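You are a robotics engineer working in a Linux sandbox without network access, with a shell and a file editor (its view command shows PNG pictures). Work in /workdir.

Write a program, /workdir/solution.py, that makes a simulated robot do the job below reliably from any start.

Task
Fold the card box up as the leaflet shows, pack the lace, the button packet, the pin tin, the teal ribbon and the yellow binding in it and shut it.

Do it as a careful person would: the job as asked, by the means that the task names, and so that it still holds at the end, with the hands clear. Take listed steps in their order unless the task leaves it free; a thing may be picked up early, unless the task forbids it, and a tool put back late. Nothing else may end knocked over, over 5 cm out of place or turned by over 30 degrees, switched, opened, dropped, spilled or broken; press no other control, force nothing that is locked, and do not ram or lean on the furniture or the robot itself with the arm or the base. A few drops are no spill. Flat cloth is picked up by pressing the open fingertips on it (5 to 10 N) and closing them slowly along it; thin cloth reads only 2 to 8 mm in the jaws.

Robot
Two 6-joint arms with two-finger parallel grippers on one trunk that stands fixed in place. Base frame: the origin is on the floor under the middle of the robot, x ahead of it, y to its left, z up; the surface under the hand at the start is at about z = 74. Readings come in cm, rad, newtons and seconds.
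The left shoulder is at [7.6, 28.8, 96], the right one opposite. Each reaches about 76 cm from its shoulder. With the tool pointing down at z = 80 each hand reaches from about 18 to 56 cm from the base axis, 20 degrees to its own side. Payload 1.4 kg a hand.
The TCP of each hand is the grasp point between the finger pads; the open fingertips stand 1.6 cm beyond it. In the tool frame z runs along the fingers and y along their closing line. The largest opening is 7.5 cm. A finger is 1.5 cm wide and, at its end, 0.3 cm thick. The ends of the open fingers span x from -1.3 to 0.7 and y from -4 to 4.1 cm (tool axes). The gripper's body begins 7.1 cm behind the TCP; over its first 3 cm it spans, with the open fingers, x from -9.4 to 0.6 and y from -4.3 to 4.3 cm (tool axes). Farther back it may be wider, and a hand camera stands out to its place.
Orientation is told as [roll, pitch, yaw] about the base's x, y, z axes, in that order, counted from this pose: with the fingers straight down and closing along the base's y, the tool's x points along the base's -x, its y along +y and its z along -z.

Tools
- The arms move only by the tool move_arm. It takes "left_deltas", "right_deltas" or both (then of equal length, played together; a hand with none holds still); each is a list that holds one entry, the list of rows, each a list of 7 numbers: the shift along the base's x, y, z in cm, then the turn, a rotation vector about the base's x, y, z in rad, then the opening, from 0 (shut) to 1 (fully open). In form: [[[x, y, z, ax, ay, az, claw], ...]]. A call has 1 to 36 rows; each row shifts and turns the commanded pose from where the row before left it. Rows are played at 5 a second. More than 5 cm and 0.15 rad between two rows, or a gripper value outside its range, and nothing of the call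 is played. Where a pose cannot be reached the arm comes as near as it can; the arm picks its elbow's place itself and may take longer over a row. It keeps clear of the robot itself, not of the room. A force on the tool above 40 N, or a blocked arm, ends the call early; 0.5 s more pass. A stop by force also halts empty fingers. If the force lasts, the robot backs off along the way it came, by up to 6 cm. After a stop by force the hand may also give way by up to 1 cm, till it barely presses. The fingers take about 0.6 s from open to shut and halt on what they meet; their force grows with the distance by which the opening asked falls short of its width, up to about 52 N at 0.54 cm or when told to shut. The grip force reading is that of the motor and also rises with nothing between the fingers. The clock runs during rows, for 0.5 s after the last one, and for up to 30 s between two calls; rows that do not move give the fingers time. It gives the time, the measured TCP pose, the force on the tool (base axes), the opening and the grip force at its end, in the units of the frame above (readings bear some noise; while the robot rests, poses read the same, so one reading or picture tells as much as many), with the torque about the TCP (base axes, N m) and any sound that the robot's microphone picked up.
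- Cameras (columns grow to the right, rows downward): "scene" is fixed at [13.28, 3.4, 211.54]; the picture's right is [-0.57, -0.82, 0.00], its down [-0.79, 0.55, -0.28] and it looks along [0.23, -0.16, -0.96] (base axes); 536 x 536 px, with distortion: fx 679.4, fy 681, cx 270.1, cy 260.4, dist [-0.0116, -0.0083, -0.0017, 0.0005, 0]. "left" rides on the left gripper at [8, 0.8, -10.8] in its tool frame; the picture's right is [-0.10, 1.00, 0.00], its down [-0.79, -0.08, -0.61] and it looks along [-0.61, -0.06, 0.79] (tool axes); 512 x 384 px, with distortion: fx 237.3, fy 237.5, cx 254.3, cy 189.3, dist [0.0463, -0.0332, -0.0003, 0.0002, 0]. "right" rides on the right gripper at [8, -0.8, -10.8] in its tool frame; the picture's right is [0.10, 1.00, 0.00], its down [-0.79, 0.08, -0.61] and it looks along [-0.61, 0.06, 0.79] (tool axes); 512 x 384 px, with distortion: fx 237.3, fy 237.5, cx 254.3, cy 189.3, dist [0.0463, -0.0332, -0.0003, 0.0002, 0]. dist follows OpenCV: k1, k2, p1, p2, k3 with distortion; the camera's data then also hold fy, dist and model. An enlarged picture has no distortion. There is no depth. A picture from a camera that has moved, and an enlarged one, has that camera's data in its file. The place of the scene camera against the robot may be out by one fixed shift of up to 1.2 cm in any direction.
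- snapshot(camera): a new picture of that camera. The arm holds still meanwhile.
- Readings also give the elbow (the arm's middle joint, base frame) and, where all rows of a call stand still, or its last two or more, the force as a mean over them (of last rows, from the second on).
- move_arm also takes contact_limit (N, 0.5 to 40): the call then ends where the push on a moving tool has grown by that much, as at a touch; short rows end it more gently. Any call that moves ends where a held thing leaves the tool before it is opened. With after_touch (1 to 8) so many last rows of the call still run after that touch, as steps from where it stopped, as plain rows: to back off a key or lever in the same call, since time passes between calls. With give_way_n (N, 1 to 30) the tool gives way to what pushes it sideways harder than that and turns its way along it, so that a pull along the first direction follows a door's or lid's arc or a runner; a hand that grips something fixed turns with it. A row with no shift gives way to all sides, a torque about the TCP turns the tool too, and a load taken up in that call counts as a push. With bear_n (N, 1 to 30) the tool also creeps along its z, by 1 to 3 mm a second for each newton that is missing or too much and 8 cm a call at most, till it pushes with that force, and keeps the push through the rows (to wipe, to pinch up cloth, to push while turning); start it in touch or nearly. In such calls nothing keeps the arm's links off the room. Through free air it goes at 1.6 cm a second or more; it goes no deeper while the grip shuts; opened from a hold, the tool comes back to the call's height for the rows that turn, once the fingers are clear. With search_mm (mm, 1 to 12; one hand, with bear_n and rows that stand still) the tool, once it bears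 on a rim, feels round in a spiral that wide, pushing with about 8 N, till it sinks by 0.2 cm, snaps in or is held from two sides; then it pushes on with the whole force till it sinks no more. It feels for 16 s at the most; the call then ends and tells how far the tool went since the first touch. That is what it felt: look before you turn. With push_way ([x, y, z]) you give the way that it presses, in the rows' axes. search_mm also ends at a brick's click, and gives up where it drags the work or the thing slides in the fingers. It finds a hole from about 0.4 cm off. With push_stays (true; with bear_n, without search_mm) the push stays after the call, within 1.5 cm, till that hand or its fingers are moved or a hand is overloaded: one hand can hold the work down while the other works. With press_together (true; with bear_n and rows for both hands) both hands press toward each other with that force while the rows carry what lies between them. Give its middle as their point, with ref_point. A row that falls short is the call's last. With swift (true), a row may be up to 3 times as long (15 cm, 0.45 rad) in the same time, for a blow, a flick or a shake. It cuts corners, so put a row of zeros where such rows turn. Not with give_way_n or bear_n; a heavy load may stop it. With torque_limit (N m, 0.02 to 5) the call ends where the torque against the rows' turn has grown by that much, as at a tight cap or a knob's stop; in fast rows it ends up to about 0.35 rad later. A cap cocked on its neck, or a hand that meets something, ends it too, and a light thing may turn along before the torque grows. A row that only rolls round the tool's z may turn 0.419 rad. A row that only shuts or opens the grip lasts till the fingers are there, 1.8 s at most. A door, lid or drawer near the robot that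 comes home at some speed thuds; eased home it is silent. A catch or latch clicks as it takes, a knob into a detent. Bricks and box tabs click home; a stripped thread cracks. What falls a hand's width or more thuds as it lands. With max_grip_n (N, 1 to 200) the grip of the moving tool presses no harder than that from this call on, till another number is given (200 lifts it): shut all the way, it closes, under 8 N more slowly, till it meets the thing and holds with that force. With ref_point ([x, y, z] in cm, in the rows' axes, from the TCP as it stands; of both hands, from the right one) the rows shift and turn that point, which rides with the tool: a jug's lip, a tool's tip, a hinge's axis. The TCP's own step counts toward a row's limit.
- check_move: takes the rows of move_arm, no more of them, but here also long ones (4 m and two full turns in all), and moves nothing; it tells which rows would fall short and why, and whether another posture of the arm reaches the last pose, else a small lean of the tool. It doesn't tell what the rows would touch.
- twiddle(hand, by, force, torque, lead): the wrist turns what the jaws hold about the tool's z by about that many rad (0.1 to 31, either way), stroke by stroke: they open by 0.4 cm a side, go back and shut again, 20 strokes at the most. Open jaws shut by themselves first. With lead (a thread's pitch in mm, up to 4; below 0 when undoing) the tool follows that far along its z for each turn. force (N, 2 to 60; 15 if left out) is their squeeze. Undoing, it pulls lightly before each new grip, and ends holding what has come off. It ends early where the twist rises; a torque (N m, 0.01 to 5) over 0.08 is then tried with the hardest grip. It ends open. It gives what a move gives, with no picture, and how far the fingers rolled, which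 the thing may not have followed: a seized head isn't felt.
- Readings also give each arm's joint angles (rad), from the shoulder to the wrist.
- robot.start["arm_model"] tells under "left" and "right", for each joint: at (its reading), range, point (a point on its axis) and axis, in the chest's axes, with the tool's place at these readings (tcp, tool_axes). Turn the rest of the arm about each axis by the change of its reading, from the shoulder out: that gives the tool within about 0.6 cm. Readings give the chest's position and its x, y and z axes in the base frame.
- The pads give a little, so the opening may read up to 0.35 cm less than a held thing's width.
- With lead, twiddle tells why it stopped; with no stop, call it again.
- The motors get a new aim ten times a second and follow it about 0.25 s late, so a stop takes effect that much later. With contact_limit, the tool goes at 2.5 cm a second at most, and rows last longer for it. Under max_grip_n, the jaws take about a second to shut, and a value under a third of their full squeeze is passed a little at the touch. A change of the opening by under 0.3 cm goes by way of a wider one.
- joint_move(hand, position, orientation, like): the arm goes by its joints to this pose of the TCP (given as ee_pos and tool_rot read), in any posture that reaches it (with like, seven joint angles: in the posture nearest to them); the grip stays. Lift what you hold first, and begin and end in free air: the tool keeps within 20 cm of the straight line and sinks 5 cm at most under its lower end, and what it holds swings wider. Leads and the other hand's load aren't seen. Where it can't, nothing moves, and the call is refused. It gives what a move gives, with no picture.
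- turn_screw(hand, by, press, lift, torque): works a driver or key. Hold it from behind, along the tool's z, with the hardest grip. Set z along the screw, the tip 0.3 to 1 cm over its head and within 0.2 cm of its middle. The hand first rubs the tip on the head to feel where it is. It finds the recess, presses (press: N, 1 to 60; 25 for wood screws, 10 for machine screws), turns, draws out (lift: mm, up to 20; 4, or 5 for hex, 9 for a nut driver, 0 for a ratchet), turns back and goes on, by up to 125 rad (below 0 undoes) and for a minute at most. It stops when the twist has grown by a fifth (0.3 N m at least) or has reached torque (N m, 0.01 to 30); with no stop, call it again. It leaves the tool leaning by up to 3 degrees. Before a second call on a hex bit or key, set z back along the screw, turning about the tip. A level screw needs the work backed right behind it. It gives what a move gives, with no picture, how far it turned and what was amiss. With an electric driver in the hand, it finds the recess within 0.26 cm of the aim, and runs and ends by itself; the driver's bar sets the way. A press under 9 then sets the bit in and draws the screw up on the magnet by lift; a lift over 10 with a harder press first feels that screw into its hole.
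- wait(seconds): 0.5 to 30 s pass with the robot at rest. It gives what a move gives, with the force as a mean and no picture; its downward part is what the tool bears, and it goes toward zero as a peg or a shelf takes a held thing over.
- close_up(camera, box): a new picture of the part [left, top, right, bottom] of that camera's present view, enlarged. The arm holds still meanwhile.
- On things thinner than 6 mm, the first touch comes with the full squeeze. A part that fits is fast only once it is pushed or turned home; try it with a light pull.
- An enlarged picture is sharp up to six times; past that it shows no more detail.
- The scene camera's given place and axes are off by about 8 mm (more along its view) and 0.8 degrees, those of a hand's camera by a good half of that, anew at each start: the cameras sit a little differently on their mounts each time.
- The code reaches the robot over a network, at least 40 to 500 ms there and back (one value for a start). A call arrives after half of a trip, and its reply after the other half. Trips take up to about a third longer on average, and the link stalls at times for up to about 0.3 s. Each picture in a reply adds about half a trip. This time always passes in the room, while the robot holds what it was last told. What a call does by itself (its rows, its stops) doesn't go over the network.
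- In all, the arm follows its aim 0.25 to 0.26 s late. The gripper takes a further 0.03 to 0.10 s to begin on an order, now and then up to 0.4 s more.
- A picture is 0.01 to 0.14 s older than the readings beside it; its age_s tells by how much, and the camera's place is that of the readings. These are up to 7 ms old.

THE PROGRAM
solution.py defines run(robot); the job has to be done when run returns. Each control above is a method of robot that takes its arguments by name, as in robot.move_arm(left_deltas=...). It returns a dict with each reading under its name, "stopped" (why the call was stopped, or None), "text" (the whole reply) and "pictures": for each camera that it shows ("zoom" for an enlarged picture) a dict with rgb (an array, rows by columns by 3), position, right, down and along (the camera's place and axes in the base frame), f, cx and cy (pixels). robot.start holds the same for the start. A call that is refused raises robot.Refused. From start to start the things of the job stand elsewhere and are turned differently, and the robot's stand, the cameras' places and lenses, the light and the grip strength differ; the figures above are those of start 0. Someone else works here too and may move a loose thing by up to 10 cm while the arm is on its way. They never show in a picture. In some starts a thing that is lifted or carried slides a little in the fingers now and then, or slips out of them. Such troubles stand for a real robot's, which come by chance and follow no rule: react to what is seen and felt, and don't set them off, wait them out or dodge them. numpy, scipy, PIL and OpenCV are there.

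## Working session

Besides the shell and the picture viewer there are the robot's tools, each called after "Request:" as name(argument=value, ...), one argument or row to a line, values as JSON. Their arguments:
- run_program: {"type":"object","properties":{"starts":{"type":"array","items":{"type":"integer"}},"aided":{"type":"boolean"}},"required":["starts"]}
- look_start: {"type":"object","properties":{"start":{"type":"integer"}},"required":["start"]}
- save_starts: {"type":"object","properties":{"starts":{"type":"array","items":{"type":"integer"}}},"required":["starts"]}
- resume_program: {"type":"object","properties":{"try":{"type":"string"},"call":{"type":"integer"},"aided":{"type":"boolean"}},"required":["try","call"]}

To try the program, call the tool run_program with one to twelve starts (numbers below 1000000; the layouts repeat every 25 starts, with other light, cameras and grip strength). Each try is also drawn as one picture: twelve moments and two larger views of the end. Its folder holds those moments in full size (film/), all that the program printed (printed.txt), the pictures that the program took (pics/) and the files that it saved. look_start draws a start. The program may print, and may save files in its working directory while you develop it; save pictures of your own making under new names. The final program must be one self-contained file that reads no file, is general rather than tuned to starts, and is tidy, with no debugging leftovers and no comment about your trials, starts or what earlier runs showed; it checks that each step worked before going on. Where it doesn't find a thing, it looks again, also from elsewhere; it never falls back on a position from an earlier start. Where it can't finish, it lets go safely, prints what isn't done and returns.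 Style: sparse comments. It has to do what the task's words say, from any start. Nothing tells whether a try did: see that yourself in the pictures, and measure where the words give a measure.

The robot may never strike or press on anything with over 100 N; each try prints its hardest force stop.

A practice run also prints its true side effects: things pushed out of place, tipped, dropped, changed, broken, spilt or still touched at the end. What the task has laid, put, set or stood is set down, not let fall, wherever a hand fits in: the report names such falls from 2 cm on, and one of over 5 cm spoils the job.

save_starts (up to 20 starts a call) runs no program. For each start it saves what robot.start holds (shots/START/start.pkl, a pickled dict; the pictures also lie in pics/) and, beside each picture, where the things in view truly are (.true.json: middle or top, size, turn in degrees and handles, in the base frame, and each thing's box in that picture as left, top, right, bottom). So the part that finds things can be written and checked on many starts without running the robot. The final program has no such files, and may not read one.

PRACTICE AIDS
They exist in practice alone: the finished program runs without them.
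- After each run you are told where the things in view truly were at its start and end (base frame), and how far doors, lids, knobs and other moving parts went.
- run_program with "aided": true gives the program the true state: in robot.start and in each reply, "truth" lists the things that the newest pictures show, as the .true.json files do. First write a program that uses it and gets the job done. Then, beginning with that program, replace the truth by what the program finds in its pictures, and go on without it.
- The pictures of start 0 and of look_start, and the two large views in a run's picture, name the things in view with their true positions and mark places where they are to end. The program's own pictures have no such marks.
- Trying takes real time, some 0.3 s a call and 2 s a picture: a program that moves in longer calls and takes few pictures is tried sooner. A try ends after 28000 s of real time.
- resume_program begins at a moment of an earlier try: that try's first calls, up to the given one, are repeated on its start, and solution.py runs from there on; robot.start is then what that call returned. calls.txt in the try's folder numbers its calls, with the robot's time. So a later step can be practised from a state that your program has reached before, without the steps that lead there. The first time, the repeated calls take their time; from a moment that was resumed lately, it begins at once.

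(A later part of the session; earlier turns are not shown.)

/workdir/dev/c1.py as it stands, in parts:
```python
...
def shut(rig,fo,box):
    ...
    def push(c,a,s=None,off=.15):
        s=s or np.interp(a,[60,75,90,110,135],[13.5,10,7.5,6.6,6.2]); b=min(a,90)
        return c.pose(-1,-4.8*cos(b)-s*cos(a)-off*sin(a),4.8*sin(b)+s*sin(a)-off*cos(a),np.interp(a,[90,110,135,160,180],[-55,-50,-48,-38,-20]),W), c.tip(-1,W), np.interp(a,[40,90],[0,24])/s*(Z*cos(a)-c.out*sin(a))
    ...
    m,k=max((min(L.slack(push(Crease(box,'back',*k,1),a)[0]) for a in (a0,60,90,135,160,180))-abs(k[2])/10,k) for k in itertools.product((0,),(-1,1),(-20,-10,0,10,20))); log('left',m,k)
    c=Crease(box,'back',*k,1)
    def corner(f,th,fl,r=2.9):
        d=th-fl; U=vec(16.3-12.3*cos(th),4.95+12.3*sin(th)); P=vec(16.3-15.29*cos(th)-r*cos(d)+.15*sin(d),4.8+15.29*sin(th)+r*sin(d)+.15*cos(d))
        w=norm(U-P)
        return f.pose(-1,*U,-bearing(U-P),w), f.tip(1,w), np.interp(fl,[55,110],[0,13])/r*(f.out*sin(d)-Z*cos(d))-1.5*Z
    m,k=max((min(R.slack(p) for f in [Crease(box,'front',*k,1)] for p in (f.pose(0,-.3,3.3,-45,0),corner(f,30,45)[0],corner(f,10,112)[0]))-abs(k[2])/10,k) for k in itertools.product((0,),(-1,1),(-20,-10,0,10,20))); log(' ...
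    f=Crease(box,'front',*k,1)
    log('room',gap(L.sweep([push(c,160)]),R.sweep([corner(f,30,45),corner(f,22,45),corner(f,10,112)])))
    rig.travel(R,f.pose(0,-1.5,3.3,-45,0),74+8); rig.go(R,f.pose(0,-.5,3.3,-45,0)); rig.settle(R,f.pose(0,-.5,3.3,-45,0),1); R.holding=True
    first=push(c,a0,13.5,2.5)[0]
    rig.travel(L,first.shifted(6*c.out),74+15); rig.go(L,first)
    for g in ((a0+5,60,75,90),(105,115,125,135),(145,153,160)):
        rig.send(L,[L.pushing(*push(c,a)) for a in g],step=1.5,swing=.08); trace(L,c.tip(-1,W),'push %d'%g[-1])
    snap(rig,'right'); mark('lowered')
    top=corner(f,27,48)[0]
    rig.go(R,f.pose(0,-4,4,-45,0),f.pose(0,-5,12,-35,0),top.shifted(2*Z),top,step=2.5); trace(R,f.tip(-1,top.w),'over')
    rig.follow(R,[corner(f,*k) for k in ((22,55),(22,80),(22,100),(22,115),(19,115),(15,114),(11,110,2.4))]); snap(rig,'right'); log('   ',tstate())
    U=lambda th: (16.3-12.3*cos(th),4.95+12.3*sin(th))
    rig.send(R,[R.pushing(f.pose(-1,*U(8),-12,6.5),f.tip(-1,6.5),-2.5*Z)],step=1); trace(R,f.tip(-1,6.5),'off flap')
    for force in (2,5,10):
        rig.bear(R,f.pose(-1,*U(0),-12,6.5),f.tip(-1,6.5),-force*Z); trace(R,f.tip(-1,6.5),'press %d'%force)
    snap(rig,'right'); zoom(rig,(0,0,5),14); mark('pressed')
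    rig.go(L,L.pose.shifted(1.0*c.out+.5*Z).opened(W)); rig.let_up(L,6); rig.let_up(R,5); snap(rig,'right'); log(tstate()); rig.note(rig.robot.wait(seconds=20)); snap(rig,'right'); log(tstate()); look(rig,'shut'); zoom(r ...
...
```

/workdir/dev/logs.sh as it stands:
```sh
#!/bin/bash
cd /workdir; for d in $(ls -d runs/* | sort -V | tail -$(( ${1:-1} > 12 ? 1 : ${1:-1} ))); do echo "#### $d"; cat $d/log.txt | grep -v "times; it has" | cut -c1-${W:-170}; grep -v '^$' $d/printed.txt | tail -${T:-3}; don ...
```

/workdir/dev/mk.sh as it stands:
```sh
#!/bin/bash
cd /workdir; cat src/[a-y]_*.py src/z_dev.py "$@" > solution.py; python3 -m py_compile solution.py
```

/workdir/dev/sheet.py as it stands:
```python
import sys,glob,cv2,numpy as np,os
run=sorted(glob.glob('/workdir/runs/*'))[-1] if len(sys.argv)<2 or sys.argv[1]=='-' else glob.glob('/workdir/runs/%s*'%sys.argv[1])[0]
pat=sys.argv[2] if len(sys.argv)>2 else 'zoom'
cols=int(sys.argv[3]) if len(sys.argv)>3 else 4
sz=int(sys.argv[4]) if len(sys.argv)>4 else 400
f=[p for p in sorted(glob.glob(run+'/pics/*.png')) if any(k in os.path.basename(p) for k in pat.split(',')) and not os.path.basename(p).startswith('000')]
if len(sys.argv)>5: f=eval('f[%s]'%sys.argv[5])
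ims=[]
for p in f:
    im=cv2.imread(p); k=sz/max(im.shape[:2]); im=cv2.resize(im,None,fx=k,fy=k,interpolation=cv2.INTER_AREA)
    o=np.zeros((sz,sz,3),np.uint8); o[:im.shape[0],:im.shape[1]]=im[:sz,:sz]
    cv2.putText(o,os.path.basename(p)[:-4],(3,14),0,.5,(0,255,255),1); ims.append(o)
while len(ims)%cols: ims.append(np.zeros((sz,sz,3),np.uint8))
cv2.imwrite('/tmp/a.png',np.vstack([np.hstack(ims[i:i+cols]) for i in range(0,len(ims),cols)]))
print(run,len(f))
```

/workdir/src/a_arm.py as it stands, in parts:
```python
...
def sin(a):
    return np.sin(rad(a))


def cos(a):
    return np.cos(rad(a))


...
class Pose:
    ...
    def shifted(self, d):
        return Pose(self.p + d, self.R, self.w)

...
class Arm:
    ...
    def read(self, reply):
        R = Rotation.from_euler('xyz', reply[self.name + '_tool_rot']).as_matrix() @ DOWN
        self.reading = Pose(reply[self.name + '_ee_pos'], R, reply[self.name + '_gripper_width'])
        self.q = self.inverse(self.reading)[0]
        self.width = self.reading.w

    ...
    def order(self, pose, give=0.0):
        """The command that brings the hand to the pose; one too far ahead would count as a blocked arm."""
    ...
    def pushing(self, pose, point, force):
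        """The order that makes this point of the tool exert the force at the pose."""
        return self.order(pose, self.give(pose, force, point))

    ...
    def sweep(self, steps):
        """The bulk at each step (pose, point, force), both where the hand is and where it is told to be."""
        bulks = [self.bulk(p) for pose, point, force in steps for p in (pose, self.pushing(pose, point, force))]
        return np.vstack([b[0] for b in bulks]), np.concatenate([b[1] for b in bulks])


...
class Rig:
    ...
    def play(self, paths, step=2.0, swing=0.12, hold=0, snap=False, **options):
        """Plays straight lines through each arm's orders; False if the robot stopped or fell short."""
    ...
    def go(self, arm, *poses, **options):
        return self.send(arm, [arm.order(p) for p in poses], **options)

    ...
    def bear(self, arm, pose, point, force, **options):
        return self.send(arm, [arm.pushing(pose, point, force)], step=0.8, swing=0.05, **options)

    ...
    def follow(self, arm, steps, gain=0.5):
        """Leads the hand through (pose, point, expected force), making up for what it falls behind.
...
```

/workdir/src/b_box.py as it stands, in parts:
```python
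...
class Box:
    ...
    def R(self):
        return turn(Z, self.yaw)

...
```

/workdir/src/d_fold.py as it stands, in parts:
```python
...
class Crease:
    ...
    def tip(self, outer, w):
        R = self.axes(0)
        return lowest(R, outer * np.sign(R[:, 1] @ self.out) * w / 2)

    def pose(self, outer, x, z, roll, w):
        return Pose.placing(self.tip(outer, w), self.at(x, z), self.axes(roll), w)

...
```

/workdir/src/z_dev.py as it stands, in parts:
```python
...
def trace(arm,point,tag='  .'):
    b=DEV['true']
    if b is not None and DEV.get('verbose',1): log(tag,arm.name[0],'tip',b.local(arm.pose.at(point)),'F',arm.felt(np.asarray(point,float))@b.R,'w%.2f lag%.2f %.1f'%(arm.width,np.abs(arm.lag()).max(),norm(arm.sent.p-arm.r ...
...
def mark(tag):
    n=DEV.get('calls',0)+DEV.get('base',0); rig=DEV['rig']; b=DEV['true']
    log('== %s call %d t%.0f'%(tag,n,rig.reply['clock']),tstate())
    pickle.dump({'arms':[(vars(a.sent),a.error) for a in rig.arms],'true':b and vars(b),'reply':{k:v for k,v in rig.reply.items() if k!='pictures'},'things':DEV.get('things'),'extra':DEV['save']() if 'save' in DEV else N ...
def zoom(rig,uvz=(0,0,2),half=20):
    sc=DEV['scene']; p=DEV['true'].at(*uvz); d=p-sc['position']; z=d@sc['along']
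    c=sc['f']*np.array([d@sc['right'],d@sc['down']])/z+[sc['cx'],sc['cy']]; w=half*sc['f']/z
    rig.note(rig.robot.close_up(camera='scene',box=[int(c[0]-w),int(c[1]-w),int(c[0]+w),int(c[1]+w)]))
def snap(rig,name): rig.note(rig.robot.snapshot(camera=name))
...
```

```bash
cd /workdir && W=170 dev/logs.sh 1 | sed 's/np.float64//g' | tail -n +13; python3 dev/sheet.py - 'right,zoom' 4 320 -7:
```

```text
room 4.549047255156238
push 90 l tip [ 0.04  8.23 13.25] F [ 0.23 -3.78 -1.69] w7.18 lag0.01 0.5 (39.0 -7.6 6) B85 L8 nw85 fw83 fl55?
push 135 l tip [0.11 3.91 9.95] F [ 0.1  -3.64 -4.05] w7.19 lag0.04 1.3 (39.0 -7.6 6) B90 L40 nw85 fw83? fl55?
push 160 l tip [0.24 2.53 7.3 ] F [-0.23 -1.7  -4.01] w7.25 lag0.04 1.7 (39.0 -7.6 6) B90 L68 nw85? fw83? fl55
== lowered call 371 t741 (39.0 -7.6 6) nW89? fW89? nF90? fF90? nB90 fB90 F89 T85 I94 B90 L68 nw85? fw87 fl55
over r tip [ 0.19 -2.79 10.93] F [ 0.31  0.36 -1.36] w5.41 lag0.01 0.3 (39.0 -7.6 6) B90 L68 nw85? fw87 fl55
  . r tip [-0.95 -8.41  8.86] F [ 0.26 -0.02 -0.31] w5.43 lag0.01 0.1 (39.0 -7.7 6) B90 L70 nw85? fw87 fl55
  . r tip [-0.92 -7.89  7.89] F [ 0.26  1.69 -0.56] w4.73 lag0.03 0.8 (39.0 -7.5 6) B89 L75 nw85? fw87 fl61
  . r tip [-0.82 -7.06  7.61] F [ 0.71  3.71 -0.66] w4.44 lag0.05 1.6 (39.0 -7.4 6) B86 L78 nw85? fw87 fl76
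  . r tip [-0.8  -6.75  7.56] F [ 1.63  6.28 -1.02] w3.39 lag0.07 2.4 (39.1 -7.3 6) B86 L78 nw85? fw87 fl88
  . r tip [-0.69 -6.68  7.44] F [ 2.51  7.04 -3.13] w3.40 lag0.06 2.0 (39.2 -7.0 7) B86 L79 nw85? fw87 fl89
  . r tip [-0.73 -6.78  7.34] F [ 4.92  9.97 -8.45] w3.41 lag0.06 1.6 (39.3 -6.8 8) B86 L79 nw85? fw87 fl89
  . r tip [-0.39 -6.76  6.77] F [  5.18  10.48 -10.65] w3.42 lag0.05 1.9 (39.3 -6.8 8) B86 L79 nw85? fw87 fl90
    (39.3 -6.8 8) nW89? fW89? nF90 fF90? nB89 fB89 F90 T85 I94 B86 L79 nw85? fw87? fl90
off flap r tip [ 0.02 -3.34  7.94] F [ 0.76 -1.3  -5.59] w6.52 lag0.08 2.7 (39.3 -6.8 8) B86 L79 nw85? fw87? fl89
press 2 r tip [ 0.06 -3.3   7.81] F [  4.68   2.71 -14.85] w6.52 lag0.09 3.7 (39.3 -6.8 8) B86 L80 nw85? fw87? fl88
press 5 r tip [-0.01 -3.34  7.78] F [  4.86   3.12 -17.92] w6.49 lag0.12 4.8 (39.3 -6.8 8) B86 L80 nw85? fw87? fl88
press 10 r tip [-0.05 -3.36  7.7 ] F [  4.76   3.26 -22.35] w6.50 lag0.14 6.8 (39.3 -6.8 8) B86 L80 nw85? fw87? fl88
== pressed call 386 t760 (39.3 -6.8 8) nW89? fW89? nF90 fF90? nB89 fB89 F89 T86 I94 B86 L80 nw85? fw87? fl88
(39.3 -6.8 8) nW89? fW89? nF90 fF90? nB89 fB89 F89 T86 I93 B86 L80 nw85? fw87? fl89
(39.3 -6.8 8) nW89? fW89? nF90 fF90? nB89 fB89 F89 T86 I93 B86 L80 nw85? fw87? fl89
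== shut call 395 t791 (39.3 -6.8 8) nW89 fW89? nF90 fF90? nB89 fB89? F89 T86 I93 B86? L80 nw87 fw87? fl89
(39.3 -6.8 8) nW89 fW89? nF90 fF90? nB89 fB89? F89 T86 I93 B86? L80 nw87 fw87? fl89
/workdir/runs/077_start14 7
```

View /tmp/a.png

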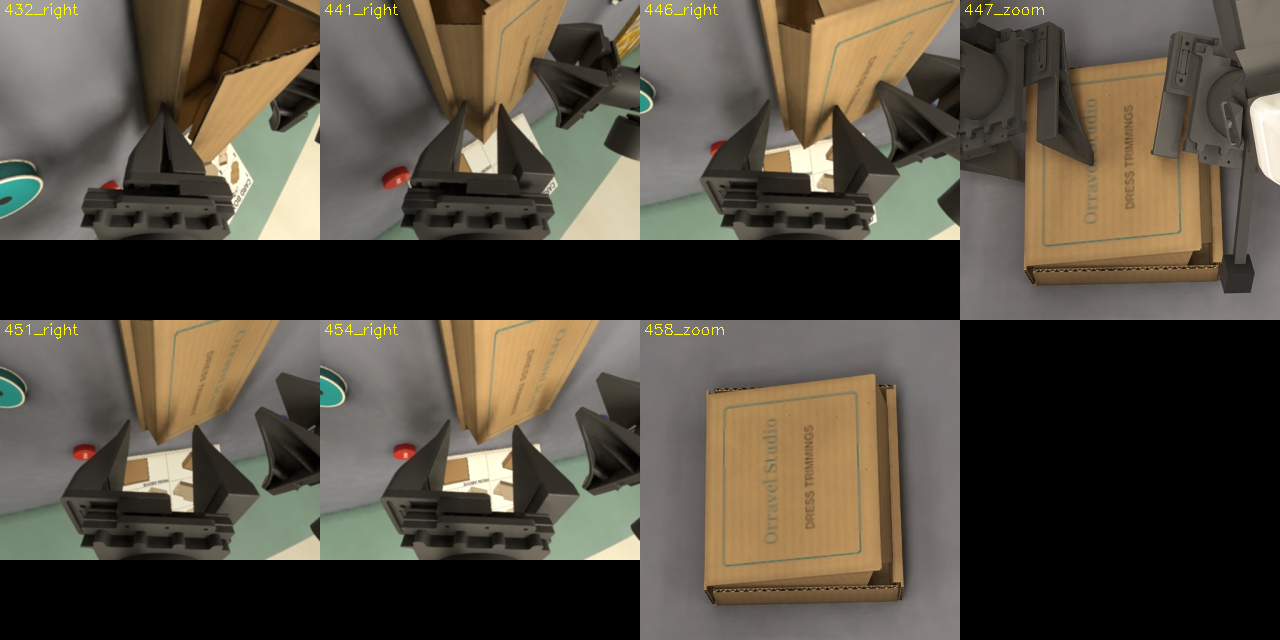

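```bash
cd /workdir && python3 - <<'E'
p='dev/c1.py'; s=open(p).read()
s=s.replace("(145,153,160))","(145,152))").replace("top=corner(f,27,48)[0]","top=corner(f,31,48)[0]").replace("top.shifted(2*Z)","top.shifted(3*Z)").replace("f.pose(0,-5,12,-35,0)","f.pose(0,-5,14,-35,0)")
s=s.replace("""    rig.follow(R,[corner(f,*k) for k in ((22,55),(22,80),(22,100),(22,115),(19,115),(15,114),(11,110,2.4))])""",
"""    back=c.pose(1,-.2,3.3,-50,W); rig.go(L,back); trace(L,c.tip(1,W),'back')
    rig.follow(R,[corner(f,*k) for k in ((31,60),(31,85))])
    rig.bear(L,back,c.tip(1,W),-2.5*c.out); trace(L,c.tip(1,W),'back')
    rig.follow(R,[corner(f,*k) for k in ((31,105),(29,118),(24,118),(19,116),(15,114),(11,110,2.4))])""")
s=s.replace("R.sweep([corner(f,30,45),corner(f,22,45)","R.sweep([corner(f,31,45),corner(f,31,90)").replace("L.sweep([push(c,160)])","L.sweep([push(c,152)])")
open(p,'w').write(s)
E
dev/mk.sh dev/c1.py && python3 dev/dry.py | sed 's/np.float64//g' | cut -c1-100 | grep -E "left|right|room|cpu|Err|over|flap r"
```

```text
left 10.181024989251398 (0, -1, 0)
right 10.944121790567477 (0, 1, 20)
room 4.259136043802978
over r tip [ 0.01 -2.4  11.42] F [0. 0. 0.] w5.42 lag0.00 0.0 (39.2 -7.5 5) B38? L-4? nw85? fw83? fl
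off flap r tip [-0.78 -4.52  6.  ] F [-0.  0.  0.] w6.50 lag0.00 0.0 (39.2 -7.5 5) B38? L-4? nw85? f
cpu 0 sim 72 calls 51
```

Request:
resume_program(
  try="074_start14",
  call=346,
  aided=true,
)

```text
start 14: the program ran to its end; ended at 795 s after 53 calls; force stops 0; side effects: none; picture: runs/078_start14/film.png
truly, at the start (base frame, cm): card box middle [40.1, -4.6, 74.1], turned 10.0 degrees; lace middle [35.9, 34.5, 74.9], turned 166.0 degrees; card box inside top [40.1, -4.4, 74.3], turned 10.0 degrees; button packet middle [62.3, 33.9, 74.9], turned -16.0 degrees; pin tin middle [60.5, -25.9, 74.9], turned -12.0 degrees; teal ribbon middle [42.0, -30.7, 74.9], turned 151.0 degrees; yellow binding middle [49.5, -43.3, 74.9], turned 73.0 degrees; card box left back ear middle [26.9, 3.7, 74.1], turned to 0.0 degrees (shut 90.0, open 0.0); card box left lid wing middle [26.0, 14.1, 74.1], turned to 0.0 degrees (shut 90.0, open 0.0); card box back wall middle [38.2, 5.8, 74.1], turned to -0.0 degrees (shut 90.0, open 0.0); card box left side middle [28.7, -6.6, 74.1], turned to 0.0 degrees (shut 90.0, open 0.0); card box lid middle [36.4, 15.7, 74.1], turned to 0.0 degrees (shut 90.0, open 0.0); card box left front ear middle [30.6, -17.2, 74.1], turned to -0.0 degrees (shut 90.0, open 0.0); card box front wall middle [42.0, -15.0, 74.1], turned to -0.0 degrees (shut 90.0, open 0.0); card box wall top middle [42.5, -17.7, 74.1], turned to -0.0 degrees (shut 90.0, open 0.0); card box lid flap middle [34.7, 25.2, 74.1], turned to 0.0 degrees (shut 90.0, open 0.0)
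truly, at the end (base frame, cm): card box middle [39.5, -10.2, 74.1], turned 4.0 degrees; lace middle [35.9, 34.5, 74.9], turned 166.0 degrees; card box inside top [39.5, -10.0, 74.3], turned 4.0 degrees; button packet middle [62.3, 33.9, 74.9], turned -16.0 degrees; pin tin middle [60.5, -25.9, 74.9], turned -12.0 degrees; teal ribbon middle [42.0, -30.5, 74.9], turned 152.0 degrees; yellow binding middle [49.5, -43.3, 74.9], turned 73.0 degrees; card box left front ear middle [33.8, -18.4, 76.6], turned to 89.6 degrees (shut 90.0, open 0.0); card box wall top middle [40.1, -18.0, 79.0], turned to 84.6 degrees (shut 90.0, open 0.0); card box lid flap middle [40.0, -17.1, 79.1], turned to 91.2 degrees (shut 90.0, open 0.0); card box front wall middle [40.1, -18.3, 76.6], turned to 89.4 degrees (shut 90.0, open 0.0); card box inner wall middle [40.0, -17.6, 76.7], turned to 94.6 degrees (shut 90.0, open 0.0); card box left lid wing middle [30.7, -10.5, 78.2], turned to 87.5 degrees (shut 90.0, open 0.0); card box left side middle [30.4, -10.8, 76.6], turned to 89.2 degrees (shut 90.0, open 0.0); card box lid middle [39.5, -9.3, 80.0], turned to 85.3 degrees (shut 90.0, open 0.0); card box left back ear middle [32.5, -2.8, 76.6], turned to 89.3 degrees (shut 90.0, open 0.0)
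truly, parts that move: card box left back ear turns from 90 (shut) to 0 (open) degrees: 0 at the start, 0 to 90.1 on the way, 89.3 at the end; card box left lid wing turns from 90 (shut) to 0 (open) degrees: 0 at the start, 0 to 87.5 on the way, 87.5 at the end; card box back wall turns from 90 (shut) to 0 (open) degrees: -0 at the start, -0 to 90.5 on the way, 86.7 at the end; card box left side turns from 90 (shut) to 0 (open) degrees: 0 at the start, 0 to 89.2 on the way, 89.2 at the end; card box lid turns from 90 (shut) to 0 (open) degrees: 0 at the start, -3.8 to 85.3 on the way, 85.3 at the end; card box left front ear turns from 90 (shut) to 0 (open) degrees: -0 at the start, -0 to 89.6 on the way, 89.6 at the end; card box front wall turns from 90 (shut) to 0 (open) degrees: -0 at the start, -0 to 89.4 on the way, 89.4 at the end; card box wall top turns from 90 (shut) to 0 (open) degrees: -0 at the start, -0 to 84.7 on the way, 84.6 at the end
```

```bash
cd /workdir && W=170 dev/logs.sh 1 | sed 's/np.float64//g' | tail -n +13; python3 dev/sheet.py - 'right,zoom' 4 320 -7:
```

```text
room 4.248709720577373
push 90 l tip [ 0.02  8.29 13.16] F [ 0.28 -3.98 -1.59] w7.21 lag0.01 0.5 (39.0 -7.6 6) B85 L8 nw85 fw83 fl55?
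push 135 l tip [0.15 3.85 9.95] F [ 0.02 -3.24 -3.88] w7.20 lag0.04 1.4 (39.0 -7.6 6) B90 L40 nw85? fw83 fl55?
push 152 l tip [0.22 2.88 8.29] F [-0.12 -2.7  -4.39] w7.20 lag0.05 1.6 (39.0 -7.6 6) B90 L58 nw85? fw83? fl54
== lowered call 371 t741 (39.0 -7.6 6) nW89? fW89? nF90? fF90? nB90 fB90 F89 T84 I95 B90 L58 nw85? fw87 fl54
over r tip [ 0.06 -2.3  11.64] F [ 0.42  0.12 -1.19] w5.42 lag0.01 0.2 (39.0 -7.6 6) B90 L59 nw87 fw87 fl54
back l tip [0.05 8.69 3.28] F [ 0.01 -0.67 -0.03] w7.20 lag0.01 0.3 (39.0 -7.6 6) B90 L58 nw87 fw87? fl54
  . r tip [-0.47 -7.6  11.34] F [-0.07  0.26 -1.  ] w5.42 lag0.02 0.3 (38.9 -7.5 6) B90 L60 nw87 fw87? fl58
  . r tip [-0.58 -7.15 10.22] F [-0.05  1.6  -1.  ] w4.55 lag0.03 0.7 (38.8 -7.1 6) B90 L62 nw87 fw87? fl74
back l tip [0.19 8.02 3.34] F [ 0.03 -2.57  0.12] w7.23 lag0.03 1.2 (38.8 -7.1 6) B90 L62 nw87 fw87? fl75
  . r tip [-0.46 -6.03  9.91] F [ 0.33  3.48 -2.17] w3.98 lag0.05 1.3 (38.8 -7.2 5) B88 L63 nw87 fw87? fl96
  . r tip [-0.55 -5.42  9.83] F [ 1.45  4.61 -3.64] w3.41 lag0.05 1.2 (38.9 -7.2 6) B85 L66 nw87 fw87? fl105
  . r tip [-0.36 -5.44  8.71] F [ 1.62  4.08 -3.73] w3.05 lag0.02 0.8 (38.9 -7.3 6) B84 L70 nw87 fw87? fl113
  . r tip [-0.38 -6.    7.34] F [ 1.56  3.76 -3.6 ] w3.32 lag0.02 0.7 (39.0 -7.2 6) B85 L75 nw87 fw87? fl109
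  . r tip [-0.29 -6.32  6.06] F [ 0.93  2.75 -2.28] w3.24 lag0.02 0.5 (39.0 -7.2 6) B86 L80 nw87 fw87? fl109
  . r tip [-0.26 -6.57  5.52] F [ 0.81  3.07 -1.81] w3.29 lag0.02 0.8 (39.0 -7.2 6) B86 L82 nw88 fw87? fl104
    (39.0 -7.2 6) nW89? fW89? nF90 fF90? nB89 fB89 F89 T84 I95 B86 L82 nw88? fw87? fl100
off flap r tip [-0.32 -1.35  6.7 ] F [ 0.23 -0.14 -2.31] w6.47 lag0.03 0.9 (39.5 -10.1 4) B86 L84 nw88? fw87? fl92
press 2 r tip [-0.28 -1.38  6.45] F [  3.51   3.55 -11.53] w6.42 lag0.05 2.0 (39.5 -10.1 4) B87 L85 nw88? fw87? fl91
press 5 r tip [-0.3  -1.46  6.35] F [  3.38   3.5  -14.1 ] w6.43 lag0.06 3.1 (39.5 -10.1 4) B87 L85 nw88? fw87? fl91
press 10 r tip [-0.36 -1.52  6.21] F [  3.32   3.4  -18.57] w6.45 lag0.08 5.0 (39.5 -10.1 4) B87 L85 nw88? fw87? fl91
== pressed call 389 t764 (39.5 -10.1 4) nW89? fW89? nF90 fF90? nB89 fB89 F89 T84 I95 B87 L85 nw88? fw87? fl91
(39.5 -10.2 4) nW89? fW89? nF90? fF90? nB89 fB89 F89 T85 I95 B87 L85 nw88 fw87? fl91
(39.5 -10.2 4) nW89? fW89? nF90? fF90? nB89 fB89 F89 T85 I95 B87 L85 nw88 fw87? fl91
== shut call 398 t795 (39.5 -10.2 4) nW89 fW89? nF90? fF90? nB89 fB89? F89 T85 I95 B87? L85 nw88 fw87 fl91
(39.5 -10.2 4) nW89 fW89? nF90 fF90? nB89 fB89? F89 T85 I95 B87? L85 nw88 fw87? fl91
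/workdir/runs/078_start14 7
```

View /tmp/a.png

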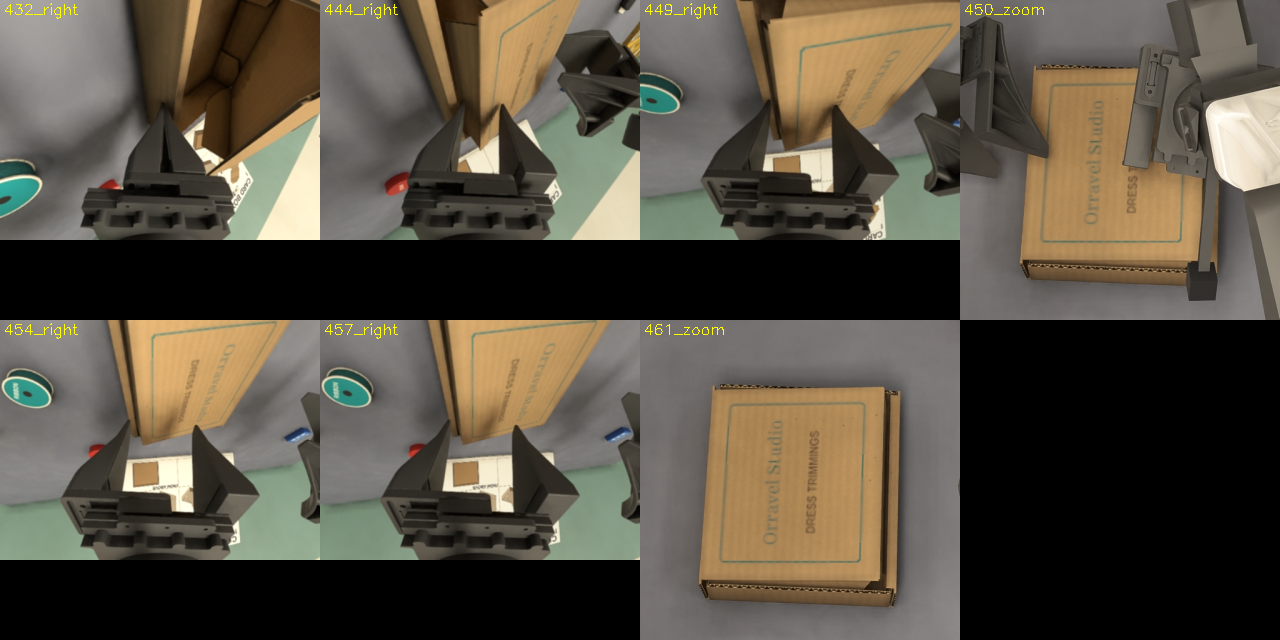

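```bash
cd /workdir && python3 - <<'E'
p='dev/c1.py'; s=open(p).read()
i=s.index("    U=lambda th"); j=s.index("    snap(rig,'right'); zoom(rig,(0,0,5),14); mark('pressed')")
s=s[:i]+"""    U=lambda th: (16.3-13*cos(th),4.95+13*sin(th))
    rig.play({L:[L.order(back.shifted(.3*c.out))],R:[R.pushing(f.pose(-1,*U(8),-20,6),f.tip(-1,6),-2.5*Z)]},step=1); trace(R,f.tip(-1,6),'off flap')
    rig.go(R,f.pose(-1,*U(14),-5,6),f.pose(0,*U(14),-5,0)); trace(R,f.tip(0,0),'shut')
    for force in (0,4,9,14):
        rig.bear(R,f.pose(0,*U(0),-5,0),f.tip(0,0),-force*Z); trace(R,f.tip(0,0),'press %d'%force)
    rig.bear(L,back,c.tip(1,W),-5*c.out); trace(L,c.tip(1,W),'back'); rig.go(L,back.shifted(.5*c.out))
"""+s[j:]
open(p,'w').write(s)
E
dev/mk.sh dev/c1.py && python3 dev/dry.py | sed 's/np.float64//g' | cut -c1-100 | grep -E "cpu|Err"
```

```text
cpu 0 sim 78 calls 55
```

Request:
resume_program(
  try="074_start14",
  call=346,
  aided=true,
)

```text
start 14: the program ran to its end; ended at 802 s after 57 calls; force stops 0; side effects: none; picture: runs/079_start14/film.png
truly, at the start (base frame, cm): card box middle [40.1, -4.6, 74.1], turned 10.0 degrees; lace middle [35.9, 34.5, 74.9], turned 166.0 degrees; card box inside top [40.1, -4.4, 74.3], turned 10.0 degrees; button packet middle [62.3, 33.9, 74.9], turned -16.0 degrees; pin tin middle [60.5, -25.9, 74.9], turned -12.0 degrees; teal ribbon middle [42.0, -30.7, 74.9], turned 151.0 degrees; yellow binding middle [49.5, -43.3, 74.9], turned 73.0 degrees; card box left back ear middle [26.9, 3.7, 74.1], turned to 0.0 degrees (shut 90.0, open 0.0); card box left lid wing middle [26.0, 14.1, 74.1], turned to 0.0 degrees (shut 90.0, open 0.0); card box back wall middle [38.2, 5.8, 74.1], turned to -0.0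 degrees (shut 90.0, open 0.0); card box left side middle [28.7, -6.6, 74.1], turned to 0.0 degrees (shut 90.0, open 0.0); card box lid middle [36.4, 15.7, 74.1], turned to 0.0 degrees (shut 90.0, open 0.0); card box left front ear middle [30.6, -17.2, 74.1], turned to -0.0 degrees (shut 90.0, open 0.0); card box front wall middle [42.0, -15.0, 74.1], turned to -0.0 degrees (shut 90.0, open 0.0); card box wall top middle [42.5, -17.7, 74.1], turned to -0.0 degrees (shut 90.0, open 0.0); card box lid flap middle [34.7, 25.2, 74.1], turned to 0.0 degrees (shut 90.0, open 0.0)
truly, at the end (base frame, cm): card box middle [39.8, -6.9, 74.1], turned 2.0 degrees; lace middle [35.9, 34.5, 74.9], turned 166.0 degrees; card box inside top [39.8, -6.8, 74.3], turned 2.0 degrees; button packet middle [62.3, 33.9, 74.9], turned -16.0 degrees; pin tin middle [60.5, -25.9, 74.9], turned -12.0 degrees; teal ribbon middle [42.0, -30.5, 74.9], turned 152.0 degrees; yellow binding middle [49.5, -43.3, 74.9], turned 73.0 degrees; card box left front ear middle [33.8, -14.9, 76.6], turned to 89.6 degrees (shut 90.0, open 0.0); card box wall top middle [40.0, -14.8, 79.0], turned to 86.4 degrees (shut 90.0, open 0.0); card box front wall middle [40.0, -15.1, 76.6], turned to 89.5 degrees (shut 90.0, open 0.0); card box inner wall middle [40.0, -14.4, 76.6], turned to 94.1 degrees (shut 90.0, open 0.0); card box lid flap middle [40.0, -14.0, 76.3], turned to 83.2 degrees (shut 90.0, open 0.0); card box left side middle [30.6, -7.2, 76.6], turned to 89.7 degrees (shut 90.0, open 0.0); card box left lid wing middle [31.0, -6.7, 76.8], turned to 87.8 degrees (shut 90.0, open 0.0); card box lid middle [39.7, -6.2, 78.6], turned to 95.0 degrees (shut 90.0, open 0.0); card box left back ear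 middle [33.1, 0.7, 76.6], turned to 89.4 degrees (shut 90.0, open 0.0)
truly, parts that move: card box left back ear turns from 90 (shut) to 0 (open) degrees: 0 at the start, 0 to 90.1 on the way, 89.4 at the end; card box left lid wing turns from 90 (shut) to 0 (open) degrees: 0 at the start, 0 to 87.8 on the way, 87.8 at the end; card box back wall turns from 90 (shut) to 0 (open) degrees: -0 at the start, -0 to 90.5 on the way, 87.5 at the end; card box left side turns from 90 (shut) to 0 (open) degrees: 0 at the start, 0 to 89.7 on the way, 89.7 at the end; card box lid turns from 90 (shut) to 0 (open) degrees: 0 at the start, -3.8 to 95 on the way, 95 at the end; card box left front ear turns from 90 (shut) to 0 (open) degrees: -0 at the start, -0 to 89.6 on the way, 89.6 at the end; card box front wall turns from 90 (shut) to 0 (open) degrees: -0 at the start, -0 to 89.6 on the way, 89.5 at the end; card box wall top turns from 90 (shut) to 0 (open) degrees: -0 at the start, -0 to 86.4 on the way, 86.4 at the end
```

```bash
cd /workdir && W=170 dev/logs.sh 1 | sed 's/np.float64//g' | tail -n +23; python3 dev/sheet.py - 'right,zoom' 4 320 -4:
```

```text
  . r tip [-0.46 -6.12  9.8 ] F [ 0.1   3.26 -1.5 ] w4.22 lag0.05 1.3 (38.8 -7.1 5) B89 L63 nw87 fw87? fl95
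  . r tip [-0.47 -5.45  9.83] F [ 1.25  4.51 -3.27] w3.17 lag0.05 1.2 (38.9 -7.2 6) B85 L67 nw87 fw87? fl105
  . r tip [-0.51 -5.88  8.54] F [ 1.64  4.83 -3.59] w3.16 lag0.04 1.1 (39.0 -7.2 6) B85 L72 nw87 fw87? fl105
  . r tip [-0.38 -6.11  7.32] F [ 1.62  4.5  -3.57] w3.33 lag0.02 0.9 (39.0 -7.2 6) B85 L75 nw87 fw87? fl106
  . r tip [-0.37 -6.42  5.98] F [ 0.9   3.48 -1.93] w3.19 lag0.02 0.8 (39.1 -7.2 6) B86 L80 nw87 fw87? fl106
  . r tip [-0.33 -6.65  5.58] F [ 0.78  3.74 -1.75] w3.19 lag0.02 1.1 (39.1 -7.1 6) B86 L82 nw88 fw87? fl103
    (39.1 -7.1 6) nW89? fW89? nF90 fF90? nB89 fB89 F89 T85 I94 B86 L82 nw88? fw87? fl102
off flap r tip [-0.24 -1.88  7.24] F [-0.09 -0.92 -2.81] w5.97 lag0.04 1.7 (39.9 -9.8 3) B86 L82 nw88? fw87? fl92
shut r tip [-0.6  -4.1   8.31] F [ 0.45  0.64 -1.07] w4.80 lag0.01 0.3 (39.9 -8.1 2) B86 L82 nw88? fw87? fl92
press 0 r tip [-0.48 -5.76  5.47] F [ 0.68  1.14 -2.79] w1.99 lag0.02 0.5 (40.0 -6.9 2) B87 L91 nw88? fw87? fl88
press 4 r tip [-0.75 -6.28  4.68] F [-0.15  1.2  -2.96] w0.00 lag0.02 1.0 (39.8 -6.9 2) B88 L94 nw88? fw87? fl86
press 9 r tip [-0.78 -6.44  4.45] F [-0.62  1.22 -6.66] w0.00 lag0.03 2.6 (39.8 -6.9 2) B88 L95 nw88? fw87? fl85
press 14 r tip [-0.93 -6.37  4.38] F [ -0.58   0.96 -11.48] w0.00 lag0.06 4.3 (39.8 -6.9 2) B88 L95 nw88? fw87? fl83
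back l tip [-1.46  8.09  3.37] F [ 0.63 -6.33 -0.91] w7.23 lag0.06 2.5 (39.8 -6.9 2) B88 L95 nw88? fw87? fl83
== pressed call 393 t770 (39.8 -6.9 2) nW89? fW89? nF90 fF90? nB90 fB90 F90 T86 I94 B88 L95 nw88? fw87? fl83
(39.8 -6.9 2) nW90 fW89? nF90? fF90? nB89 fB90? F90 T86 I94 B88 L95 nw88 fw87? fl83
(39.8 -6.9 2) nW90? fW89? nF90? fF90? nB89 fB89 F90 T86 I94 B88 L95 nw88 fw87? fl83
== shut call 402 t801 (39.8 -6.9 2) nW90 fW90? nF90? fF90? nB89 fB89? F90 T86 I94 B88 L95 nw88 fw88? fl83
(39.8 -6.9 2) nW90 fW90? nF90 fF90? nB89 fB89? F90 T86 I94 B88? L95 nw88 fw88? fl83
/workdir/runs/079_start14 4
```

View /tmp/a.png

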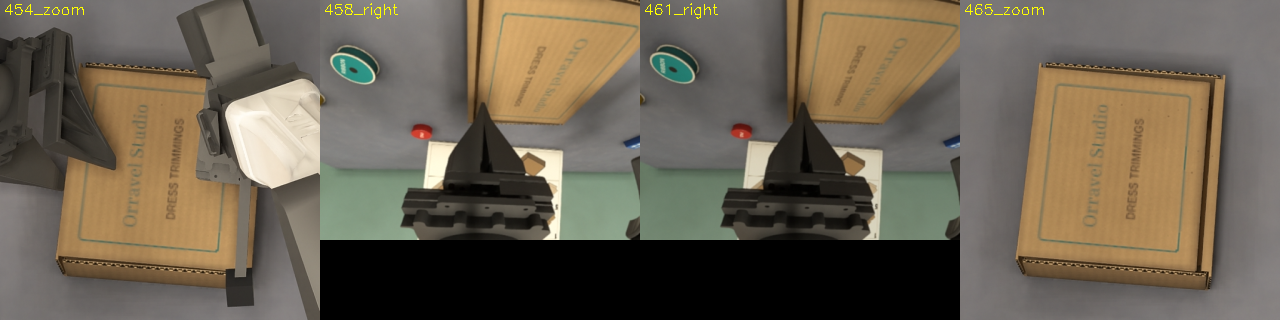

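```bash
cd /workdir && cat dev/see0.py dev/cal1.py dev/h2.py; cat dev/r2.py dev/g7.py | cut -c1-260
```

```text
import pickle,glob
for f in ('a_arm','b_box'): exec(open('/workdir/src/%s.py'%f).read())
np.set_printoptions(precision=2,suppress=True,linewidth=200)
class View:
    def __init__(self,pic):
        self.rgb=pic['rgb']; self.p=np.array(pic['position'],float)
        self.R=Rotation.from_matrix(np.c_[pic['right'],pic['down'],pic['along']]).as_matrix()
        self.f=vec(pic['f'],pic.get('fy',pic['f'])); self.c=vec(pic['cx'],pic['cy']); self.dist=np.array(pic.get('dist',np.zeros(5)))
    def project(self,points,p=None,R=None):
        d=(points-(self.p if p is None else p))@(self.R if R is None else R)
        z=np.maximum(d[...,2],1e-3); x,y=d[...,0]/z,d[...,1]/z; r=np.minimum(x*x+y*y,2.0); k1,k2,p1,p2,_=self.dist; k=1+k1*r+k2*r*r
        return np.stack([x*k+2*p1*x*y+p2*(r+2*x*x),y*k+p1*(r+2*y*y)+2*p2*x*y],-1)*self.f+self.c
def sample(img,px): return cv2.remap(img,px[...,0].astype('f4'),px[...,1].astype('f4'),cv2.INTER_LINEAR,borderValue=np.nan)
def outline(step=.5):
    P=[];N=[]
    polys=[np.array(p[3],'f4') for p in PANELS.values()]
    for poly in polys:
        s=np.sign(cv2.contourArea(poly,True))
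        for a,b in zip(poly,np.roll(poly,-1,0)):
            L=norm(b-a); n=s*vec(b[1]-a[1],a[0]-b[0])/L
            for t in (np.arange(int(L/step)+1)+.5)/(int(L/step)+1):
                p=a+t*(b-a)
                if all(cv2.pointPolygonTest(q,tuple(map(float,p+d*n)),False)<0 for q in polys for d in (.1,.3,.6,1.0)): P.append([*p,0]); N.append([*n,0])
    return np.array(P),np.array(N)
OP,ON=outline()
def fit(view,box,pivot,show=None):
    img=cv2.GaussianBlur(view.rgb.astype('f4'),(0,0),.8); L=np.log(img+8); ch=np.dstack([L[...,0]-L[...,1],L[...,1]-L[...,2]])
    P=OP@box.R.T+box.origin; N=ON@box.R.T
    P[:,2]=box.origin[2]+np.where(((view.p-P)*N).sum(1)>0,.2,.3)
    inner=view.project(np.array([box.at(u,v,.3) for u in np.linspace(-8,8,12) for v in np.linspace(-16,30,30)]))[None]
    c=sample(ch,inner)[0]; c=c[np.isfinite(c[:,0])&(c.sum(1)>.25)]; tan=np.median(c,0)
    card=np.exp(-((ch-tan)**2/[.09**2,.15**2]).sum(2)/2).astype('f4'); warm=(img[...,0]-img[...,2]).astype('f4')
    hand=(img.max(2)<85)&(ch.sum(2)<.25); n,lab=cv2.connectedComponents(cv2.erode(hand.astype('u1'),np.ones((3,3)))); hand=cv2.dilate((lab==lab[-8,256]).astype('u1'),np.ones((11,11))).astype('f4')
    def cam(x):
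        S=rot(x[3:]); return pivot+x[:3]+S@(view.p-pivot),S@view.R
    x=np.zeros(6); prior=1/vec(1,1,1,.06,.06,.06)
    for reach,sig in ((30,10),(24,6),(16,4),(10,2.5),(6,1.5),(4,1),(4,.7),(4,.7)):
        p,R=cam(x); px=view.project(P,p,R); T=np.cross(N,Z); t=view.project(P+.05*T,p,R)-px; n=np.c_[t[:,1],-t[:,0]]; n/=norm(n,axis=1)[:,None]+1e-9
        n*=np.sign(((view.project(P+.05*N,p,R)-px)*n).sum(1))[:,None]
        s=np.arange(-reach-4,reach+4.1,.5); grid=px[:,None]+s[None,:,None]*n[:,None]
        C,Wm,H=sample(card,grid),sample(warm,grid),sample(hand,grid)
        i=np.arange(8,len(s)-8); drop=(Wm[:,i-2]-Wm[:,i+2])/np.maximum(Wm[:,i-6],15)
        sc=np.nan_to_num(drop*C[:,i-6]*(1-C[:,i+6])*(1-H[:,i]))*np.exp(-(s[i]/reach)**2/2)
        j=sc.argmax(1); k=np.arange(len(P)); ok=(sc[k,j]>.15)&(((P-p)@R[:,2])>3)
        w=np.clip(np.nan_to_num(drop),0,None)**2*(np.abs(np.arange(len(i))-j[:,None])<=3); off=(w*s[i]).sum(1)/(w.sum(1)+1e-9)
        tgt=(px+off[:,None]*n)[ok]; nn=n[ok]
        for _ in range(3):
            f=lambda x:((view.project(P[ok],*cam(x))-tgt)*nn).sum(1)
            r=f(x); J=np.array([(f(x+e*1e-4)-r)/1e-4 for e in np.eye(6)]).T; w=1/(1+(r/sig)**2)/sig**2/6
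            A=(J.T*w)@J+np.diag(prior**2); x=x-np.linalg.solve(A,(J.T*w)@r+prior**2*x)
    if show is not None:
        im=view.rgb.copy()
        for q in view.project(P): cv2.circle(im,tuple(np.clip(q,-999,999).astype(int).tolist()),1,(255,0,0),-1)
        for q in view.project(P,*cam(x)): cv2.circle(im,tuple(np.clip(q,-999,999).astype(int).tolist()),1,(0,255,0),-1)
        show.append(im)
    return x,np.linalg.inv(A),(np.abs(r)<1.5).sum(),np.median(np.abs(r))
if __name__=='__main__':
    from PIL import Image
    out={}; show=[]
    for s in (14,0,6,9):
        D,st=pickle.load(open('runs/053_start%d/cal.pkl'%s,'rb'))
        for d in D:
            for e in (d,d.get('loaded')):
                if e is None: continue
                b=Box([0,0,0],0); vars(b).update(e['box']); pose=Pose(**e['reading']); tip=pose.at(vec(0,0,1.6))
                x,C,n,m=fit(View(e['pic']),b,tip,show); e['fit']=x,C,n; e['cam']=View(e['pic']).p,View(e['pic']).R; del e['pic']
                print(s,e['arm'][0],'L' if e is not d else ' ',tip[:2],x[:3],deg(x[3:]),'sd',np.sqrt(np.diag(C))[:3],n,'%.2f'%m,'dz %.2f'%-d['z'])
        out[s]=D
    pickle.dump(out,open('/tmp/fits.pkl','wb'))
    W=Image.new('RGB',(1600,1200))
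    for k,im in enumerate(show[::6][:16]): W.paste(Image.fromarray(im).resize((400,300)),(k%4*400,k//4*300))
    W.save('/tmp/a.png')
exec(open('/workdir/dev/see0.py').read().split("if __name__")[0])
from scipy.optimize import least_squares
out=pickle.load(open('/tmp/fits.pkl','rb')); st=pickle.load(open('shots/14/start.pkl','rb'))
def grav(arm,q):
    p,R,pts,axes=arm.forward(q); m=[(0.5*(pts[1]+pts[2]),8,2),(pts[2],5,2),(0.5*(pts[2]+pts[3]),5,3),(pts[3],4,3),(pts[4],4,4),(p+R@vec(-4,0,-10),8,6)]
    return sum(np.cross(axes,c-pts)@(-w*Z)*(np.arange(6)<k) for c,w,k in m)
for mode in ('off','off+tool'):
  print(mode)
  for s,D in out.items():
    for name in ('left','right'):
        arm=Arm(name,st); E=[d for d in D if d['arm']==name and d['fit'][2]>50 and abs(d['Ft'][2])>.5]; T=[d for d in D if d['arm']==name and d['Ft'][2]<-1]
        def pred(d,x):
            r=Pose(**d['reading']); r0=arm.posed(d['q'],0); t=arm.posed(d['q']+x[:6],0)
            S=t.R@r0.R.T; tip=vec(0,0,1.6); return t.at(tip)-r0.at(tip)+r.R@x[12:15],rotvec(S),r,t.at(d['point'])-r0.at(d['point'])+r.R@x[12:15]
        def res(x,raw=False):
            o=[]
            for d in E:
                dp,dr,r,_=pred(d,x); Rc=d['cam'][1]; w=Rc@x[9:12]
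                e=np.r_[dp+Rc@x[6:9]+np.cross(w,r.at(vec(0,0,1.6))-d['cam'][0]),dr+w]-d['fit'][0]
                C=d['fit'][1]*4+np.diag(vec(.1,.1,.1,.004,.004,.004)**2)
                o.append(e if raw else np.linalg.solve(np.linalg.cholesky(C),e))
            z=np.array([pred(d,x)[3][2]+d['z'] for d in T])
            if raw: return np.array(o),z
            return np.r_[np.ravel(o),z/.1,x/np.r_[[.05]*6,.5,.5,.8,[.01]*3,[1e-3 if mode=='off' else 1]*3]]
        o=least_squares(res,np.zeros(15),loss='soft_l1'); x=o.x; e,z=res(x,True)
        print(s,name[0],len(E),'q',deg(x[:6]),'cam',x[6:9],deg(x[9:12]),x[12:],'| rms',np.sqrt((e[:,:3]**2).mean(0)),deg(np.sqrt((e[:,3:]**2).mean(0))),'z %.2f'%z.std(),'cost %.0f'%o.cost)
def run(robot):
  try:
    rig=dev_rig(robot); box=DEV['true']; rng=np.random.default_rng(int(box.origin[0]*10)); data=[]
    parks(rig); snap(rig,'scene'); zoom(rig,(0,7,0),32); pics=[]
    def keep(p): return {k:v for k,v in p.items()}
    for arm in rig.arms:
        n=0
        while n<10:
            p=box.at(rng.uniform(-12,12),rng.uniform(-7,7) if rng.random()<.6 else rng.uniform(17,25),.3); home=bearing(arm.foot-p)
            R=attitude(home+rng.uniform(-110,110),rng.uniform(0,360),rng.uniform(0,30)); pose=Pose.placing(lowest(R),p,R)
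            if arm.slack(pose)<2 or arm.slack(pose.shifted(5*Z))<2 or p[0]>54 or gap(arm.bulk(pose),rig.other(arm).bulk(rig.other(arm).pose))<4: continue
            rig.travel(arm,pose.shifted(3*Z),82); n+=1
            r=rig.note(robot.snapshot(camera=arm.name)); d=dict(arm=arm.name,pic=r['pictures'][arm.name],q=arm.q,reading=vars(arm.reading),lag=arm.lag(),box=dict(vars(box)))
            t=rig.touch(arm,pose,lowest(R)); d['z']=t.at(lowest(R))[2]-74.3; d['point']=lowest(R); d['Ft']=arm.felt(lowest(R))
            if n<=3:
                rig.bear(arm,t,lowest(R),-20*Z); r=rig.note(robot.snapshot(camera=arm.name))
                d['loaded']=dict(arm=arm.name,pic=r['pictures'][arm.name],q=arm.q,reading=vars(arm.reading),lag=arm.lag(),box=dict(vars(box)))
            rig.let_up(arm,3); data.append(d); log(arm.name,p,'dz %.2f'%d['z'],d['Ft'])
        rig.park(arm)
    pickle.dump((data,robot.start),open('cal.pkl','wb'))
  except Trouble as e: log(e)
def run(robot):
  try:
    rig=dev_rig(robot,'060',257); box=DEV['true']; fo=Folder(rig,box); fo.table_edge=22
    DEV['watch']=['front','top','inner','near wall','far wall','near front ear','far front ear']
    arm=rig.right; rig.left.holding=True
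    c=Crease(box,'front',5.0,1,0,10,38)
    def S(x,z,w=6,roll=-8,fx=0,fz=0): return (c.pose(-1, x, z, roll, w), c.tip(-1, w), fz * Z - fx * c.out)
    rig.travel(arm,S(-8.6,5.2,4,-25)[0],74+9)
    rig.go(arm,S(-5.5,6.3,4,-25)[0],S(-2.5,7.6,4,-18)[0],S(-.3,8,5,-10)[0]); trace(arm,c.tip(-1,5))
    rig.follow(arm,[S(1.6,8,6,-8,6,-1.5),S(3,7.4,6,-8,5,-4),S(4,6.2,6,-8,3,-6),S(4.0,4.8,6,-8,1,-7),S(3.7,3.3,6,-4,0,-7)]); mark('level')
    rig.follow(arm,[S(3.2,2.0,5.2,-2,0,-6),S(2.9,1.0,4.5,0,-2,-4),S(2.8,.5,4.2,0,-4,-2)]); mark('down')
    g=c.pose(0,.35,1.0,0,0)
    rig.go(arm,g,hold=4,max_grip_n=200); trace(arm,c.tip(0,0),'squeeze'); mark('squeezed')
    rig.send(arm,[arm.sent],hold=4,max_grip_n=9); trace(arm,c.tip(0,0),'eased'); log(rig.reply['right_grip_force'])
    pt=vec(0,0,1.6); body=vec(-9.4,0,-6.9); g=arm.pose.opened(0); tip=g.at(pt); tip[2]=75.2
    for lean in (12,20,24):
        R=turn(box.R@Y,lean)@g.R; p=Pose.placing(pt,tip,R,0)
        rig.send(arm,[arm.order(p)],step=1,swing=.06); trace(arm,pt,'lean %d'%lean); log('   body',box.local(arm.pose.at(body)),'axis',arm.pose.R[:,2]@box.R)
    mark('leaned')
    for f in (8,14,20,26,32):
        rig.send(arm,[arm.pushing(p,body,-f*Z)],step=.8,swing=.05); trace(arm,body,'push %d'%f)
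    snap(rig,'left'); mark('pushed')
    rig.go(arm,p,step=1.5); trace(arm,pt,'off')
    rig.send(arm,[arm.sent.opened(2.5)],hold=3); trace(arm,pt,'open')
    rig.let_up(arm,2); zoom(rig); mark('opened')
  except Trouble as e: log(e)
def run(robot):
  try:
    rig=dev_rig(robot,'057',165); box=DEV['true']; fo=Folder(rig,box); fo.table_edge=22
    for name in ('far back ear','near back ear','near front ear','far front ear'):
        DEV['watch']=[name,PANELS[name][0]]
        fo.fold_ear(name); expect({name:85}); mark(name)
    DEV['watch']=['front','top','inner','near wall','far wall','near front ear','far front ear']
    fo.loosen('front',[(u,-10) for u in (-2,0,2)],('near wall','far wall'),36,0); expect({'front':8}); mark('front loose')
    if box.angle['front']<4: return
    arm,plan,hold=fo.plan_fold('front',10,38,(-1.5,1.5),[box.at(u,v,.3) for u in (-2,0,2) for v in (3,5,7)],lambda c:[c.arc(0),c.arc(60)]+fo.roll_steps(c)[::3])
    c=Crease(box,'front',*plan)
    fo.set_up(arm,c.arc(0)[0],hold,brace=2*c.out)
    fo.bend(arm,c,5,95); expect({'front':43}); mark('raised')
    for w in ('near wall','far wall'): fo.stand_wall(arm,w,-4.5)
    snap(rig,arm.name); zoom(rig); mark('stood')
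  except Trouble as e: log(e)
```

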